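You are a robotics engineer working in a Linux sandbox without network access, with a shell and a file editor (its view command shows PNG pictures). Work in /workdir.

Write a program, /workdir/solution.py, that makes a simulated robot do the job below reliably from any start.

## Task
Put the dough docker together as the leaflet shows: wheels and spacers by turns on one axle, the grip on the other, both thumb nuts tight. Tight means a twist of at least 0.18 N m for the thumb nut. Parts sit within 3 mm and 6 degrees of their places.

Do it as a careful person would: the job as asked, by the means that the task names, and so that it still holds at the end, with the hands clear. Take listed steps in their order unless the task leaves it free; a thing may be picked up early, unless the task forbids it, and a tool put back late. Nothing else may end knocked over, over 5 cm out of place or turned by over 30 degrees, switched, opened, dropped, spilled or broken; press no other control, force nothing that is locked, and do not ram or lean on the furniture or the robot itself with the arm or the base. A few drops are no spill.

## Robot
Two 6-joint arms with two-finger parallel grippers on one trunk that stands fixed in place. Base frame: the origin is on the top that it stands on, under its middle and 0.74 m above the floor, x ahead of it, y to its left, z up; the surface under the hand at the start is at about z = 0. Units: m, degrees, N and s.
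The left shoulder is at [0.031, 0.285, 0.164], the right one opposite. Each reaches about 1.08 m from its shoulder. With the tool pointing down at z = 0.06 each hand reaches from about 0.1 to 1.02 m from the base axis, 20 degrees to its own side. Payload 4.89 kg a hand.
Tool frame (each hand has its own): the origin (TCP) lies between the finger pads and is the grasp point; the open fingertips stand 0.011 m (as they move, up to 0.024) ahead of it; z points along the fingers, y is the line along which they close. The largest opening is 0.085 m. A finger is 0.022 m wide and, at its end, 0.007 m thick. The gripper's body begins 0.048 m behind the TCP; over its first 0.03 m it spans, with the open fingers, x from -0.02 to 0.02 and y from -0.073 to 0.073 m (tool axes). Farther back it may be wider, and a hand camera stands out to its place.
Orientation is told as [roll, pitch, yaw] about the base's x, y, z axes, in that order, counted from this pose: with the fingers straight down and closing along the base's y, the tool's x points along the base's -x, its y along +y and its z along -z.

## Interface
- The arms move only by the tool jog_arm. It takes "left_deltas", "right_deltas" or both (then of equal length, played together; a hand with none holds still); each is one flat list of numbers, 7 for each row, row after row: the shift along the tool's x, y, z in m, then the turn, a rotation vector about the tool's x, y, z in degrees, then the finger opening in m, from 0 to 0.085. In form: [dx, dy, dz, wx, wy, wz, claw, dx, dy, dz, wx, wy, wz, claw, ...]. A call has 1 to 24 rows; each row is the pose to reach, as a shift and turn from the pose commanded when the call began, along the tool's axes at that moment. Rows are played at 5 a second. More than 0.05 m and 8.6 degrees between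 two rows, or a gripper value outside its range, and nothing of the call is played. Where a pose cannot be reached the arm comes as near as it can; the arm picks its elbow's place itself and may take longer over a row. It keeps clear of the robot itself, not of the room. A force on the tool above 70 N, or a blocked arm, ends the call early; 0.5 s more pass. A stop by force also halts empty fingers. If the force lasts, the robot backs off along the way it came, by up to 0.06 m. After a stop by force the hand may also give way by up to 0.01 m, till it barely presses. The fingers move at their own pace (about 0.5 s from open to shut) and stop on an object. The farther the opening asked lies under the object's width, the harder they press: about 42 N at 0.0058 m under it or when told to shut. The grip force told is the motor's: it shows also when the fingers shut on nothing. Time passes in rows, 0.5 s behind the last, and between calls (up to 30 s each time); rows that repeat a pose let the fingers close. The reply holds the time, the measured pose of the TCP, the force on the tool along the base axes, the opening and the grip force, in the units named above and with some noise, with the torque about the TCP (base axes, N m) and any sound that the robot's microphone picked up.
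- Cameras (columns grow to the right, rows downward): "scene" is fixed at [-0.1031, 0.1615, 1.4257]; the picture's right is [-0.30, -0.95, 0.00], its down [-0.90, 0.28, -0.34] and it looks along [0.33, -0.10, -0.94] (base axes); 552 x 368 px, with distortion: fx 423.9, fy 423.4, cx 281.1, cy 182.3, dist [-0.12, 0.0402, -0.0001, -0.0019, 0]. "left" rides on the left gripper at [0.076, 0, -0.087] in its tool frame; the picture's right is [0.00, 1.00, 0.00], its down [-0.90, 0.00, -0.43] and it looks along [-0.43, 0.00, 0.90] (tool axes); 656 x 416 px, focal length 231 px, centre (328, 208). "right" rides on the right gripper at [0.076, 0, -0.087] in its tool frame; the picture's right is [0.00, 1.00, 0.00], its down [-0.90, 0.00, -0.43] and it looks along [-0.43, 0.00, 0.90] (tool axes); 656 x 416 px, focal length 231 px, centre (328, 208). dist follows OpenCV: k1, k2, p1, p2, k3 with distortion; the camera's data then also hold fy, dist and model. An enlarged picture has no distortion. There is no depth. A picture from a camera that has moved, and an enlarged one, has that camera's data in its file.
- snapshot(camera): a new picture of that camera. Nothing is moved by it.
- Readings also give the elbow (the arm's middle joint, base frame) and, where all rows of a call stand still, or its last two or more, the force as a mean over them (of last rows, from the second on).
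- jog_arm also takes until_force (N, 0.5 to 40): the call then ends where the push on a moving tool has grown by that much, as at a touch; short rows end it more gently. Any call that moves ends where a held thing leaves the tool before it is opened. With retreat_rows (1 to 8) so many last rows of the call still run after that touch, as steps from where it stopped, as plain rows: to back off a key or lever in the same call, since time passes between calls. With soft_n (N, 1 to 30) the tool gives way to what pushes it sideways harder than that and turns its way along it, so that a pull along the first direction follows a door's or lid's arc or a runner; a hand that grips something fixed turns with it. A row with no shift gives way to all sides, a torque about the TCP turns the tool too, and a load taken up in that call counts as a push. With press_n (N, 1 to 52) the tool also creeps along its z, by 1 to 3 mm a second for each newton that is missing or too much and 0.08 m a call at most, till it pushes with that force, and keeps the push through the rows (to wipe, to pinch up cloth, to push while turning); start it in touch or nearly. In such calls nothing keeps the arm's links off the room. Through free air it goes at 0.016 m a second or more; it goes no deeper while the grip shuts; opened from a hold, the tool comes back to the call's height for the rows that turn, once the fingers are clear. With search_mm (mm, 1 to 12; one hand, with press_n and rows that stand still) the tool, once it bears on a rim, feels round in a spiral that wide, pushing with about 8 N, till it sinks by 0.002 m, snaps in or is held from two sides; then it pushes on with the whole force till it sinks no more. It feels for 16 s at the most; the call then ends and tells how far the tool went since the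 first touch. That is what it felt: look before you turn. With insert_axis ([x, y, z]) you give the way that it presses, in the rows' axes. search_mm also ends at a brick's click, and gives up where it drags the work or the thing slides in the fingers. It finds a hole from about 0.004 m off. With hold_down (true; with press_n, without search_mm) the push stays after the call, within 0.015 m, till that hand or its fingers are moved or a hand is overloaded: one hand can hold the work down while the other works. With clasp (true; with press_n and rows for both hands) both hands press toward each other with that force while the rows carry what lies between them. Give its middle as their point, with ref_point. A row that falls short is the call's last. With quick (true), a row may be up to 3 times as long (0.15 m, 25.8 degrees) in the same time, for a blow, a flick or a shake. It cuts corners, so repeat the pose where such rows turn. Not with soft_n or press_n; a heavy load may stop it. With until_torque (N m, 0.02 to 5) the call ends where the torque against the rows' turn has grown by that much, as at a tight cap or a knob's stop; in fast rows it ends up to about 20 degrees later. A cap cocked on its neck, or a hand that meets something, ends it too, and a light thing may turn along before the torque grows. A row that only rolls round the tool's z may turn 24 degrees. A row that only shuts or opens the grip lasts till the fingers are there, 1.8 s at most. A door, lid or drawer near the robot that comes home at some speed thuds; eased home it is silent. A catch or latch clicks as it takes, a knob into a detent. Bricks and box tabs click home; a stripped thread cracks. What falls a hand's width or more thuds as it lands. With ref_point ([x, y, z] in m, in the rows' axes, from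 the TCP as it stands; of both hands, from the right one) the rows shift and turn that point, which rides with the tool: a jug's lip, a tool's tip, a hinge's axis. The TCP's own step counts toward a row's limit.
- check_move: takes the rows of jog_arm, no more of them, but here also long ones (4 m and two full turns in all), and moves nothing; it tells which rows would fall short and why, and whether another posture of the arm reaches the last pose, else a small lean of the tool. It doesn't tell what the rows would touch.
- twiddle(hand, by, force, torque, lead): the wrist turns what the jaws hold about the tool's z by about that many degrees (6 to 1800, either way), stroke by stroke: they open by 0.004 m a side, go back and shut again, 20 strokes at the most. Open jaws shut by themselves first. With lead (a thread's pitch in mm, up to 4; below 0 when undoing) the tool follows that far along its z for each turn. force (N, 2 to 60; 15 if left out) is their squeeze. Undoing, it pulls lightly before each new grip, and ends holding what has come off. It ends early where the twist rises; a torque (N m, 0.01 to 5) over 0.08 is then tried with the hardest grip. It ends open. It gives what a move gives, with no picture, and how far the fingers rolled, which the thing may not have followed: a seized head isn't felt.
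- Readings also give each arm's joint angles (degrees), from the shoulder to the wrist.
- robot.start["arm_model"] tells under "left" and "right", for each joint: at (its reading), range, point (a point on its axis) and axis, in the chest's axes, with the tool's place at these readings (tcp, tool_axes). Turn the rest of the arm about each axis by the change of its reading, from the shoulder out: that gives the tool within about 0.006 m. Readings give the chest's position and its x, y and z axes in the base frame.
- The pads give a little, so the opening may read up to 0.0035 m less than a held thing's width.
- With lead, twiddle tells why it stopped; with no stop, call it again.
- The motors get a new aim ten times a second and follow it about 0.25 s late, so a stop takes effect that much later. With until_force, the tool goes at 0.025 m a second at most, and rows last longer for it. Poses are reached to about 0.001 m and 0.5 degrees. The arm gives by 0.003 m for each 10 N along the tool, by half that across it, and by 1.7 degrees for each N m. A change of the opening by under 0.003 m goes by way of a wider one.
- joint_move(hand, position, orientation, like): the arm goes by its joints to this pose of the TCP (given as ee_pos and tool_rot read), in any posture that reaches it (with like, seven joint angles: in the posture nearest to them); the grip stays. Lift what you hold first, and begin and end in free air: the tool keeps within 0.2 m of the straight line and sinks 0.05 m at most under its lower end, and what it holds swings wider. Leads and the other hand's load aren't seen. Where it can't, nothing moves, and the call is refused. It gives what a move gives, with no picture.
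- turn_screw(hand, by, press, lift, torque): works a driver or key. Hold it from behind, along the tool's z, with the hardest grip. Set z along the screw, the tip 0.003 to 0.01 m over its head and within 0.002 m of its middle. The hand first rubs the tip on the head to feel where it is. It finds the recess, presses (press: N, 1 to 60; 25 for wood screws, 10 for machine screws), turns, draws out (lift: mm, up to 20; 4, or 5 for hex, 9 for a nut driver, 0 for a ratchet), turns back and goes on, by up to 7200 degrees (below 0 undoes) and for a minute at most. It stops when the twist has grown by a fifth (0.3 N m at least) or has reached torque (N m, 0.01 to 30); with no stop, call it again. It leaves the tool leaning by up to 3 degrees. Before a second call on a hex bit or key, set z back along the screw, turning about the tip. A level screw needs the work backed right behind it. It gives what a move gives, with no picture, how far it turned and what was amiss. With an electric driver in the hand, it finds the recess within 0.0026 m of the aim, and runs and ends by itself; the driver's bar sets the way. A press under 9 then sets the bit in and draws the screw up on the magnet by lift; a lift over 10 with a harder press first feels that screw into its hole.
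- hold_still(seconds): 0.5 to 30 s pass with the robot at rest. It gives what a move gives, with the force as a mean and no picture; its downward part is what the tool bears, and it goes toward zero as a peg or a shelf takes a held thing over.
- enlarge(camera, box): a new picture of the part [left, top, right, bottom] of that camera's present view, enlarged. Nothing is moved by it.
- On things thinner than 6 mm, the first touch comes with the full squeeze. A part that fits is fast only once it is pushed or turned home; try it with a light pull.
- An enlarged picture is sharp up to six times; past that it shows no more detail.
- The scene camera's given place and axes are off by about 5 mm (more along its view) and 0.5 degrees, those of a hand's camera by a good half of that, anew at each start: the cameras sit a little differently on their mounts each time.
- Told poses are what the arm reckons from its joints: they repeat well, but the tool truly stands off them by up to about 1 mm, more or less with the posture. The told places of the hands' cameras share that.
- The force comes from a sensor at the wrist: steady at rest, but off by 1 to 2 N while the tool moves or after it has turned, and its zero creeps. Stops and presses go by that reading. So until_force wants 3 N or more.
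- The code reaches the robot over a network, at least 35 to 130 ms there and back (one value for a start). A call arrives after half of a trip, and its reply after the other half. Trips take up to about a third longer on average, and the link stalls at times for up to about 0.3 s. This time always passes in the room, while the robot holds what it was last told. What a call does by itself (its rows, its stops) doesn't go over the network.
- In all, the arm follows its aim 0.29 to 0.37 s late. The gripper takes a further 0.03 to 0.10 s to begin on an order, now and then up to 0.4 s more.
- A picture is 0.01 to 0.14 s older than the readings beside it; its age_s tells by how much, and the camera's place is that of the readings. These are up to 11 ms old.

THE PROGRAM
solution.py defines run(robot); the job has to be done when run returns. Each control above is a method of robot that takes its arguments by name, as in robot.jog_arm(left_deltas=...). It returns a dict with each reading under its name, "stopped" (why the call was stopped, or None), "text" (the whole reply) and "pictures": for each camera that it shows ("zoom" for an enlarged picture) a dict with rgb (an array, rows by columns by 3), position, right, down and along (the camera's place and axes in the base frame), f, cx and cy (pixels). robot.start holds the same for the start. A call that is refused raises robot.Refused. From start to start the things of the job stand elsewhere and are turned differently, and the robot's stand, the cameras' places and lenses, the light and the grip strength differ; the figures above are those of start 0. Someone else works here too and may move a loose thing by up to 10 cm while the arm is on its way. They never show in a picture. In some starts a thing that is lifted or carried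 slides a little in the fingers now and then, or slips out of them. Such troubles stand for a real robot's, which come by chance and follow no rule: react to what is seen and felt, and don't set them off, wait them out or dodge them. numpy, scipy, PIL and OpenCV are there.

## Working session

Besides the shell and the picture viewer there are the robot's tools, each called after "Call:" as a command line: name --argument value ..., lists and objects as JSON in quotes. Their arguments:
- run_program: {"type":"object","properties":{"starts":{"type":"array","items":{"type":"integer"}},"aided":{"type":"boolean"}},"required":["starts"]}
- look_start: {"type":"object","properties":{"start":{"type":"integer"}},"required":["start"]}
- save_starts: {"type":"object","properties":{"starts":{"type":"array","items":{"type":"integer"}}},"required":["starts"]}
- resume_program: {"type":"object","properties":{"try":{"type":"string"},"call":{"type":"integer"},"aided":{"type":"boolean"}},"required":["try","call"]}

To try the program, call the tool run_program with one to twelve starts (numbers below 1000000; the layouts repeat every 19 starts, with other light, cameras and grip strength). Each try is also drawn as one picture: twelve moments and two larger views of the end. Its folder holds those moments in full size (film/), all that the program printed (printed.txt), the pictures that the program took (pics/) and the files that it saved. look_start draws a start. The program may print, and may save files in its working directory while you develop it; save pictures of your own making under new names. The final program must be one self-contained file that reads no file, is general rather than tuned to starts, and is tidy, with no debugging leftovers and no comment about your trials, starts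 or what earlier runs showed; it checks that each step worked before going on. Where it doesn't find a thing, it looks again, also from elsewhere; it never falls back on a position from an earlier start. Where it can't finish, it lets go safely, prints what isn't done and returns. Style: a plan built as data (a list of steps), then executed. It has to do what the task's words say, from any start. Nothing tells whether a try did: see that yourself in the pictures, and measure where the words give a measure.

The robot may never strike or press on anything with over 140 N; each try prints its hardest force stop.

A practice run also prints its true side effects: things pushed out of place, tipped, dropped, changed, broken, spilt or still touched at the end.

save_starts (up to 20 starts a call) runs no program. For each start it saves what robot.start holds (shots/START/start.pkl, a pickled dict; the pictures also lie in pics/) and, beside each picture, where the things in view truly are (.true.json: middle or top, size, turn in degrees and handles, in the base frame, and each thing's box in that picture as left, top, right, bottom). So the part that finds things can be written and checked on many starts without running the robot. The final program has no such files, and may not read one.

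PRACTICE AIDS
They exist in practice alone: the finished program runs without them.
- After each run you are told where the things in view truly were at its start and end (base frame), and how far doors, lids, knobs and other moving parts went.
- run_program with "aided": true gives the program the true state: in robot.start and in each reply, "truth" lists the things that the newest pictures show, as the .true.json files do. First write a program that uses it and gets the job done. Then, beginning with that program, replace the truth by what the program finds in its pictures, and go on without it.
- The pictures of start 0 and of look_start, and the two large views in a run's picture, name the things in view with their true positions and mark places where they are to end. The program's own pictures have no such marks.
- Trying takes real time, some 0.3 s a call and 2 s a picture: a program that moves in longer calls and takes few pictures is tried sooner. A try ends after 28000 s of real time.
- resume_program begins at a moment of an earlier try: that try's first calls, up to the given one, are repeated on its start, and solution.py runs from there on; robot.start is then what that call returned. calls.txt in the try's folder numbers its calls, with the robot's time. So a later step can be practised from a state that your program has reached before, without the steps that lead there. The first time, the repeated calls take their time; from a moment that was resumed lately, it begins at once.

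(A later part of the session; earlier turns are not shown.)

```bash
cd /workdir && ls runs | tail -8; cut -c1-230 runs/017_start58/log.txt | grep -v "^\[.*\] docker" | head -90; echo; cat runs/018*/printed.txt | cut -c1-160 | head -50
```

```text
014_start64
014_start69
014_start75
014_start76
015_start58
016_start58
017_start58
018_start58
[420 592s] >>> done, slide on: wheel, wheel axle, 5 mm up
[420 592s] >>> done, slide on: spacer, wheel axle, 21 mm up
[420 592s] >>> done, slide on: wheel, wheel axle, 34 mm up
[420 592s] >>> done, slide on: spacer, wheel axle, 50 mm up
[420 592s] >>> done, slide on: wheel, wheel axle, 63 mm up
[420 592s] >>> done, slide on: spacer, wheel axle, 79 mm up
[420 592s] >>> done, slide on: wheel, wheel axle, 92 mm up
[420 592s] >>> done, slide on: grip, grip axle, 5 mm up
[420 592s] >>> done, slide on: side plate, axles, 109 mm up
[427 597s] inspect right nut [ 283.  -172.9   19.8] tilt 0 yaw 8.5 m 0.98 err [ 1.   0.1 -0.2] ttilt 0
[435 607s] took right lean 0 from vertical 0 opening 26.5 grip 35.5
[441 613s] in hand shift [ 0.2  0.8 -0.5] turn [-0.9  0.6  0.4] m 0.92
[445 619s] felt down to 119.7 short [-0.   0.6  6.7] F [-0.8  0.4  0.6] touch
[448 622s] on axle [ 0.4 -0.2  4.5] tilt 1.1 m 0.90
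[459 644s] team right 216 -112 hold [163.1  73.8  51.4] v 45 open 29.1 F [-0.1 -1.1  0.8]
[464 651s] on axle [-0.  -0.6  5.3] tilt 1.2 m 0.93
[469 658s] roll 8 other F [-0.6 -0.4  0.9] [263.9  43.6 148.8] yaw -151.6 F [-0.1  0.   0.3] T [-1.  0.  1.] open 40.0  [('do', [0.218, 0.057, 0.063], 163.0), ('th', [0.264, 0.043, 0.128], 73.0)]
[472 663s] roll 300 other F [-0.4  0.1  0.8] [264.1  43.5 148.1] yaw -92.1 F [-4.7 -7.2 -1.2] T [ 76. -68. -48.] open 26.0  [('do', [0.218, 0.057, 0.063], 163.0), ('th', [0.264, 0.044, 0.127], 133.0)]
[473 668s] roll -300 other F [-0.1 -0.2  0.6] [263.9  43.7 148. ] yaw -151.7 F [ 0.  -0.1  0.4] T [ 2. -4. -2.] open 40.3  [('do', [0.218, 0.057, 0.063], 163.0), ('th', [0.264, 0.044, 0.127], 133.0)]
[476 674s] roll 300 other F [ 0.1 -0.1  0.7] [264.   43.8 148.3] yaw -92.4 F [-4.7 -7.7 -0.9] T [ 84. -66. -49.] open 26.0  [('do', [0.218, 0.057, 0.063], 163.0), ('th', [0.264, 0.044, 0.126], -167.0)]
[477 678s] roll -300 other F [ 0.  -0.2  1. ] [263.9  43.8 147.8] yaw -152.4 F [0.6 0.2 0.1] T [-2.  8.  1.] open 40.3  [('do', [0.218, 0.057, 0.063], 163.0), ('th', [0.264, 0.044, 0.126], -167.0)]
[480 684s] roll 300 other F [ 0.  -0.1  1.3] [264.2  43.7 147. ] yaw -92.3 F [-4.6 -7.5 -0.9] T [ 79. -62. -50.] open 26.0  [('do', [0.218, 0.057, 0.063], 163.0), ('th', [0.264, 0.044, 0.125], -107.0)]
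[481 688s] roll -300 other F [-0.5  0.   1.4] [264.2  44.  146.6] yaw -152.3 F [-0.3  0.1  0.3] T [-1. -4. -2.] open 40.3  [('do', [0.218, 0.057, 0.063], 163.0), ('th', [0.264, 0.044, 0.125], -107.0)]
[484 694s] roll 300 other F [-0.1 -0.2  1. ] [264.1  43.9 146.3] yaw -92.3 F [-4.4 -7.6 -0.5] T [ 73. -37. -47.] open 26.0  [('do', [0.218, 0.058, 0.063], 164.0), ('th', [0.264, 0.044, 0.125], -47.0)]
[485 698s] roll -300 other F [-0.3 -0.3  0.8] [263.8  44.1 145.9] yaw -152.4 F [-0.3  0.4 -0.3] T [-4. -2.  1.] open 40.3  [('do', [0.218, 0.058, 0.063], 164.0), ('th', [0.264, 0.044, 0.125], -47.0)]
[488 704s] roll 300 other F [-0.4  0.   0.6] [264.3  43.3 145.3] yaw -92.2 F [-5.1 -7.6 -1.1] T [ 78. -63. -49.] open 26.0  [('do', [0.218, 0.057, 0.063], 163.0), ('th', [0.264, 0.044, 0.124], 13.0)]
[489 708s] roll -300 other F [-0.1 -0.3  0.6] [264.1  43.5 145. ] yaw -152.1 F [-0.5  0.3 -0.4] T [ -3. -10.   0.] open 40.3  [('do', [0.218, 0.057, 0.063], 163.0), ('th', [0.264, 0.044, 0.124], 13.0)]
[492 714s] roll 300 other F [-0.4  0.1  0.8] [264.3  43.5 144.2] yaw -92.6 F [-4.6 -7.8 -0.7] T [ 81. -39. -49.] open 26.0  [('do', [0.218, 0.058, 0.063], 163.0), ('th', [0.264, 0.044, 0.123], 73.0)]
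[493 718s] roll -300 other F [-0.2  0.   0.5] [264.1  43.6 144.6] yaw -152.2 F [ 0.2 -0.4  0.8] T [ 8.  2. -2.] open 40.3  [('do', [0.218, 0.058, 0.063], 164.0), ('th', [0.264, 0.044, 0.123], 73.0)]
[496 724s] roll 300 other F [-0.1  0.3  0.9] [263.9  44.4 143.1] yaw -92.7 F [-5.6 -8.3 -1.1] T [ 85. -74. -48.] open 26.0  [('do', [0.218, 0.058, 0.063], 164.0), ('th', [0.264, 0.045, 0.122], 133.0)]
[497 728s] roll -300 other F [-0.2 -0.1  1.1] [263.8  44.6 142.7] yaw -152.5 F [-0.2  0.3  0. ] T [-3. -2. -4.] open 40.3  [('do', [0.218, 0.058, 0.063], 164.0), ('th', [0.264, 0.044, 0.122], 133.0)]
[500 731s] roll 300 other F [-0.2 -1.5 -0.2] [264.4  43.9 144.1] yaw -158.0 F [-0.4  1.2  0.5] T [ -2. -10. -13.] open 26.0 STOP [('do', [0.218, 0.057, 0.063], 164.0), ('th', [0.264, 0.044, 0.122], 127.0)]
[501 733s] roll 0 other F [-0.3 -0.8  0.1] [264.3  43.8 144.1] yaw -157.5 F [-0.4  0.   0.4] T [ 0. -8. -2.] open 40.3  [('do', [0.218, 0.057, 0.063], 164.0), ('th', [0.264, 0.044, 0.122], 128.0)]
[504 736s] roll 3 other F [ 0.   0.9 -0.1] [264.3  43.8 144.2] yaw -160.8 F [-1.  -0.4  0.1] T [-10. -13.  11.] open 26.0  [('do', [0.218, 0.058, 0.063], 163.0), ('th', [0.264, 0.044, 0.122], 125.0)]
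[505 737s] roll 3 other F [ 0.2  1.  -0.1] [264.2  43.7 144.2] yaw -163.7 F [-0.7 -0.3  0.3] T [ -6. -10.  13.] open 26.0  [('do', [0.218, 0.058, 0.063], 163.0), ('th', [0.264, 0.044, 0.122], 122.0)]
[506 738s] roll 3 other F [ 0.3  1.5 -0.4] [264.2  43.5 144.2] yaw -166.5 F [-0.3 -1.3  0.2] T [-2. -2. 18.] open 26.0  [('do', [0.218, 0.058, 0.063], 163.0), ('th', [0.264, 0.043, 0.122], 119.0)]
[507 738s] roll 3 other F [ 0.2  1.9 -0.4] [264.   43.1 144.2] yaw -169.6 F [-0.5 -0.9  0.4] T [-8. -5. 22.] open 26.0  [('do', [0.218, 0.058, 0.063], 162.0), ('th', [0.264, 0.043, 0.122], 116.0)]
[508 739s] roll 3 other F [ 0.3  2.1 -0.5] [263.9  42.7 144.2] yaw -172.4 F [-0.8 -1.3  0.2] T [-5. -7. 22.] open 26.0  [('do', [0.218, 0.057, 0.063], 162.0), ('th', [0.263, 0.043, 0.122], 113.0)]
[509 740s] roll 3 other F [ 0.4  3.  -0.3] [263.8  42.9 144.3] yaw -175.7 F [ 0.4 -3.4  0.6] T [-12.   7.  28.] open 26.0  [('do', [0.218, 0.058, 0.063], 162.0), ('th', [0.263, 0.043, 0.122], 110.0)]
[510 741s] roll 3 other F [0.6 3.6 0. ] [263.9  42.9 144.3] yaw -178.3 F [-0.5 -2.8  0.3] T [-10.  -1.  34.] open 26.0  [('do', [0.218, 0.058, 0.063], 162.0), ('th', [0.264, 0.043, 0.122], 107.0)]
[513 744s] on axle [-0.3 -0.1 -0.9] tilt 1.2 m 0.88
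[519 753s] >>> done, screw on: nut, wheel axle, 114 mm up
[530 769s] inspect right nut [333.6 -73.   19.6] tilt 0 yaw 22.3 m 0.96 err [ 0.6 -0.  -0.4] ttilt 0
[538 779s] took right lean 0 from vertical 0 opening 26.0 grip 34.9
[544 784s] in hand shift [-0.4 -0.2  0.5] turn [ 0.1  0.  -0.3] m 0.92
[548 791s] felt down to 119.8 short [ 0.1 -0.6  6.8] F [ 0.5 -0.6  0.3] touch
[551 793s] on axle [ 0.2 -0.2  5.1] tilt 0.4 m 0.92
[558 808s] team left 112 -216 hold [270.2  37.9  46.6] v 60 open 58.8 F [-0.6  0.3  0.8]
[561 812s] on axle [-0.1  0.1  4.6] tilt 0.2 m 0.80
[566 818s] roll 9 other F [-0.5  0.2  0.4] [171.9  70.3 148.7] yaw 103.2 F [ 0.1 -0.3 -0.4] T [2. 1. 0.] open 40.0  [('do', [0.217, 0.056, 0.063], 163.0), ('th', [0.171, 0.07, 0.128], 147.0)]
[569 823s] roll 300 other F [-0.6  0.4  0.5] [171.1  69.7 149.4] yaw -34.5 F [ 1.2 -0.3  1.4] T [-12.  -7.   8.] open 26.0 STOP [('do', [0.217, 0.056, 0.063], 163.0), ('th', [0.171, 0.07, 0.128], 10.0)]
[570 826s] roll -120 other F [-0.8  0.3  0.2] [171.4  69.9 149.2] yaw 85.5 F [0. 0. 0.] T [-2. -1.  2.] open 40.3  [('do', [0.217, 0.056, 0.063], 163.0), ('th', [0.171, 0.07, 0.128], 10.0)]
[573 829s] roll 3 other F [-0.8  0.4  0.6] [171.2  69.8 149.4] yaw 82.6 F [ 0.   0.1 -0.1] T [-3. -1.  5.] open 26.0  [('do', [0.217, 0.056, 0.063], 163.0), ('th', [0.171, 0.07, 0.128], 7.0)]
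[574 830s] roll 3 other F [-0.8  0.3  0.4] [171.1  69.8 149.4] yaw 79.5 F [0.  0.3 0.4] T [-5. -1.  5.] open 26.0  [('do', [0.217, 0.056, 0.063], 163.0), ('th', [0.171, 0.07, 0.128], 4.0)]
[575 831s] roll 3 other F [-1.   0.4  0.3] [171.1  69.8 149.4] yaw 76.6 F [0.1 0.2 0.5] T [-5.  0.  5.] open 26.0  [('do', [0.217, 0.056, 0.063], 163.0), ('th', [0.171, 0.07, 0.128], 1.0)]
[576 832s] roll 3 other F [-1.   0.1  0.6] [171.1  69.9 149.4] yaw 73.5 F [-0.1  0.3  0.3] T [-6. -5.  5.] open 26.0  [('do', [0.217, 0.056, 0.063], 163.0), ('th', [0.171, 0.07, 0.128], -2.0)]
[577 832s] roll 3 other F [-0.7  0.3  0.3] [171.1  69.9 149.4] yaw 70.7 F [-0.1  0.4  0.2] T [-10.  -4.   5.] open 26.0  [('do', [0.217, 0.056, 0.063], 163.0), ('th', [0.171, 0.07, 0.128], -5.0)]
[578 833s] roll 3 other F [-0.8  0.4  0.5] [171.1  69.9 149.4] yaw 67.7 F [0.  0.3 0.4] T [-5. -1.  5.] open 26.0  [('do', [0.217, 0.056, 0.063], 163.0), ('th', [0.171, 0.07, 0.128], -8.0)]
[579 834s] roll 3 other F [-0.9  0.3  0.2] [171.1  69.9 149.4] yaw 64.6 F [ 0.2 -0.1  0.1] T [ 1. -1.  5.] open 26.0  [('do', [0.217, 0.056, 0.063], 163.0), ('th', [0.171, 0.07, 0.128], -11.0)]
[580 835s] roll 3 other F [-0.9  0.1  0.2] [171.1  69.9 149.4] yaw 61.3 F [0.3 0.1 0.2] T [-4.  1.  5.] open 26.0  [('do', [0.217, 0.056, 0.063], 163.0), ('th', [0.171, 0.07, 0.128], -14.0)]
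[581 836s] roll 3 other F [-1.   0.1  0.1] [171.1  69.9 149.4] yaw 58.5 F [0.3 0.5 0.1] T [-9.  0.  6.] open 26.0  [('do', [0.217, 0.056, 0.063], 163.0), ('th', [0.171, 0.07, 0.128], -17.0)]
[582 837s] roll 3 other F [-0.8  0.   0.2] [171.1  69.9 149.4] yaw 55.4 F [0.3 0.4 0.3] T [-9.  0.  6.] open 26.0  [('do', [0.217, 0.056, 0.063], 163.0), ('th', [0.171, 0.07, 0.128], -20.0)]
[583 838s] roll 3 other F [-0.8  0.3  0.2] [171.1  69.9 149.3] yaw 52.6 F [0.4 0.1 0.3] T [-5.  0.  7.] open 26.0  [('do', [0.217, 0.056, 0.063], 163.0), ('th', [0.171, 0.07, 0.128], -23.0)]
[584 838s] roll 3 other F [-0.7  0.   0.3] [171.   69.9 149.3] yaw 49.5 F [0.4 0.2 0.1] T [-7. -3.  6.] open 26.0  [('do', [0.217, 0.056, 0.063], 163.0), ('th', [0.171, 0.07, 0.128], -26.0)]
[585 839s] roll 3 other F [-0.9  0.2  0.4] [171.   69.9 149.3] yaw 46.5 F [0.4 0.5 0.2] T [-12.  -2.   8.] open 26.0  [('do', [0.217, 0.056, 0.063], 163.0), ('th', [0.171, 0.07, 0.127], -29.0)]
[586 840s] roll 3 other F [-0.6  0.1  0.1] [171.   69.9 149.3] yaw 43.4 F [0.2 0.6 0.6] T [-14.  -2.   6.] open 26.0  [('do', [0.217, 0.056, 0.063], 163.0), ('th', [0.171, 0.07, 0.127], -32.0)]
[587 841s] roll 3 other F [-0.8  0.1 -0.1] [171.   69.9 149.3] yaw 40.5 F [0.3 0.3 0.2] T [-8. -2.  6.] open 26.0  [('do', [0.217, 0.056, 0.063], 163.0), ('th', [0.171, 0.07, 0.127], -35.0)]
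[588 842s] roll 3 other F [-0.9  0.2  0.4] [171.   69.9 149.3] yaw 37.4 F [ 0.5 -0.3  0.1] T [-2. -1.  7.] open 26.0  [('do', [0.217, 0.056, 0.063], 163.0), ('th', [0.171, 0.07, 0.127], -38.0)]
[589 843s] roll 3 other F [-1.   0.2  0. ] [171.   69.9 149.3] yaw 34.6 F [0.5 0.3 0.3] T [-11.  -3.   7.] open 26.0  [('do', [0.217, 0.056, 0.063], 163.0), ('th', [0.171, 0.07, 0.127], -41.0)]
[590 844s] roll 3 other F [-0.8  0.2  0. ] [171.   69.9 149.3] yaw 31.5 F [0.3 0.  0.4] T [-6. -6.  7.] open 26.0  [('do', [0.217, 0.056, 0.063], 163.0), ('th', [0.171, 0.07, 0.127], -44.0)]
[591 845s] roll 3 other F [-1.   0.  -0.1] [171.   70.  149.3] yaw 28.8 F [0.7 0.1 0.5] T [-8.  1.  8.] open 26.0  [('do', [0.217, 0.056, 0.063], 163.0), ('th', [0.171, 0.07, 0.127], -47.0)]
[592 847s] roll -60 other F [-0.8  0.3  0.2] [171.   69.9 149.2] yaw 88.5 F [0.1 0.4 0.1] T [-7.  0.  1.] open 40.3  [('do', [0.217, 0.056, 0.063], 163.0), ('th', [0.171, 0.07, 0.127], -47.0)]
[595 852s] roll 300 other F [-0.9  0.3  0. ] [171.4  70.2 148.7] yaw -40.7 F [ 1.9 -0.6  1.3] T [-10.  -7.   5.] open 26.0 STOP [('do', [0.216, 0.057, 0.063], 162.0), ('th', [0.171, 0.071, 0.127], -176.0)]
[596 855s] roll -150 other F [-0.8  0.2  0. ] [171.5  70.1 148.4] yaw 109.5 F [-0.7  0.   0.1] T [ 1. -7. -2.] open 40.3  [('do', [0.216, 0.057, 0.063], 162.0), ('th', [0.171, 0.071, 0.127], -176.0)]
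[599 858s] roll 3 other F [-0.7  0.3  0.3] [171.3  70.1 148.4] yaw 106.2 F [-0.6  0.3  0. ] T [-2. -3.  2.] open 26.0  [('do', [0.217, 0.057, 0.063], 162.0), ('th', [0.171, 0.072, 0.127], -179.0)]
[600 859s] roll 3 other F [-0.5  0.5  0.3] [171.2  70.1 148.4] yaw 103.4 F [-0.4  0.   0.2] T [ 3. -3.  1.] open 26.0  [('do', [0.217, 0.057, 0.063], 162.0), ('th', [0.171, 0.072, 0.127], 178.0)]
[601 860s] roll 3 other F [-0.7  0.2  0.1] [171.2  70.1 148.4] yaw 100.3 F [-0.4  0.2  0. ] T [-3. -1.  1.] open 26.0  [('do', [0.217, 0.057, 0.063], 162.0), ('th', [0.171, 0.072, 0.127], 175.0)]
[602 860s] roll 3 other F [-0.7  0.2  0. ] [171.1  70.1 148.4] yaw 97.1 F [-0.7  0.1  0.2] T [-1. -4.  1.] open 26.0  [('do', [0.217, 0.057, 0.063], 162.0), ('th', [0.171, 0.072, 0.127], 172.0)]
[603 861s] roll 3 other F [-0.5  0.1  0.1] [171.   70.1 148.4] yaw 94.4 F [-0.6  0.   0.5] T [ 1. -5.  4.] open 26.0  [('do', [0.217, 0.057, 0.063], 162.0), ('th', [0.171, 0.072, 0.127], 169.0)]
[604 862s] roll 3 other F [-0.8  0.3 -0.1] [171.   70.1 148.4] yaw 91.3 F [-0.4  0.   0. ] T [ 1. -2.  2.] open 26.0  [('do', [0.217, 0.057, 0.063], 162.0), ('th', [0.171, 0.072, 0.127], 166.0)]
[605 863s] roll 3 other F [-0.5  0.2  0.2] [170.9  70.1 148.4] yaw 88.2 F [-0.7  0.   0.1] T [ 0. -8.  3.] open 26.0  [('do', [0.217, 0.057, 0.063], 162.0), ('th', [0.171, 0.072, 0.127], 163.0)]
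[606 864s] roll 3 other F [-0.6  0.   0. ] [170.9  70.1 148.3] yaw 85.3 F [-0.6 -0.1  0.4] T [ 0. -6.  3.] open 26.0  [('do', [0.217, 0.057, 0.063], 162.0), ('th', [0.171, 0.072, 0.127], 160.0)]
[607 865s] roll 3 other F [-0.6  0.2  0. ] [171.   70.2 148.3] yaw 82.2 F [-0.5  0.   0.2] T [ 2. -3.  4.] open 26.0  [('do', [0.217, 0.057, 0.063], 162.0), ('th', [0.171, 0.072, 0.127], 157.0)]
[608 866s] roll 3 other F [-0.5  0.2  0.1] [171.   70.2 148.3] yaw 79.4 F [-0.3  0.2  0.5] T [-2. -2.  2.] open 26.0  [('do', [0.217, 0.057, 0.063], 162.0), ('th', [0.171, 0.072, 0.127], 154.0)]
[609 867s] roll 3 other F [-0.6  0.2  0.2] [170.9  70.2 148.3] yaw 76.3 F [-0.1  0.1  0.4] T [-2.  0.  3.] open 26.0  [('do', [0.217, 0.057, 0.063], 162.0), ('th', [0.171, 0.072, 0.127], 151.0)]
[610 868s] roll 3 other F [-0.7  0.3  0. ] [170.9  70.3 148.3] yaw 73.3 F [-0.4  0.4  0.3] T [-5. -7.  3.] open 26.0  [('do', [0.217, 0.057, 0.063], 162.0), ('th', [0.171, 0.072, 0.127], 148.0)]
[611 868s] roll 3 other F [-0.5  0.4  0.1] [171.2  70.7 148.3] yaw 70.1 F [-0.6  0.4  0.5] T [  3. -11.   5.] open 26.0  [('do', [0.217, 0.057, 0.063], 162.0), ('th', [0.171, 0.072, 0.127], 145.0)]
[612 869s] roll 3 other F [-0.4  0.3  0.1] [171.2  70.7 148.3] yaw 67.2 F [-0.3  0.1  0.3] T [ 2. -6.  4.] open 26.0  [('do', [0.217, 0.057, 0.063], 162.0), ('th', [0.171, 0.072, 0.127], 142.0)]
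[613 870s] roll 3 other F [-0.5  0.4  0. ] [171.1  70.9 148.2] yaw 64.2 F [-0.1  0.2  0.2] T [-3. -4.  4.] open 26.0  [('do', [0.217, 0.057, 0.063], 162.0), ('th', [0.171, 0.072, 0.127], 139.0)]
[614 871s] roll 3 other F [-0.5  0.5  0.1] [171.1  70.9 148.2] yaw 61.4 F [-0.4 -0.1  0.2] T [ 0. -9.  3.] open 26.0  [('do', [0.217, 0.057, 0.063], 162.0), ('th', [0.171, 0.072, 0.127], 136.0)]

start 13.8 q6 -157 [2.4 3.6 0.2] [-0.4   0.3   0.28]
rolled {} 17.2 q6 143 [-2.1 -3.6 -0.7] [ 0.39 -0.28 -0.22]
still 18.3 q6 143 [-2.1 -3.  -0.5] [ 0.31 -0.29 -0.22]
back 21.6 q6 -157 [2.3 4.5 0.5] [-0.52  0.27  0.31]
rolled {'until_torque': 0.15} 25.0 q6 143 [-5.5 -7.1 -1.3] [ 0.75 -0.73 -0.53]
still 26.1 q6 143 [-5.4 -7.2 -1.2] [ 0.78 -0.69 -0.53]
back 29.4 q6 -157 [-0.1  0.2  0. ] [ 0.    0.01 -0.03]
60 30.6 q6 -96 [-0.4 -0.3  0.2] [ 0.06 -0.04 -0.03]
60 31.9 q6 -36 [-0.4 -1.  -0.2] [ 0.1  -0.06 -0.12]
60 33.2 q6 23 [-2.2 -3.4 -0.8] [ 0.42 -0.26 -0.23]
60 34.4 q6 83 [-3.8 -5.5 -0.6] [ 0.61 -0.47 -0.4 ]
60 35.7 q6 143 [-5.5 -7.4 -1.4] [ 0.83 -0.72 -0.53]
touch 45.1 q6 27 [0.2 0.2 0.8] [-0.04 -0.04  0.04]
[359.8 -19.8  25.9]
search 62.4 q6 27 [-1.2  2.6  4.3] [0.   0.09 0.03]
[361.6 -21.   25.7] 3, -0.9]
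right_ft_force: [-1.2, 2.6, 4.3]
right_mean force: [-0.04, -0.36, 5.94]
right_ft_torque: [0.0, 0.09, 0.03]
right_opening: 0.0
right_grasp_force: 27.6
right_joint angles: [29.8, 26.2, 0.0, 106.5, 106.1, 75.0, 27.1]
right_elbow: [0.2193, -0.3211, 0.545]
right joints allow a turn about the tool's z of: [140.0, -200.0]
the right tool went since the first touch: [0.0019, -0.0011, 0.0]
chest position: [0.0002, 0.0, 0.1641]
chest axes: [[1.0, 0.0, 0.0001], [0.0, 1.0, 0.0], [-0.0001, 0.0, 1.0]]
```

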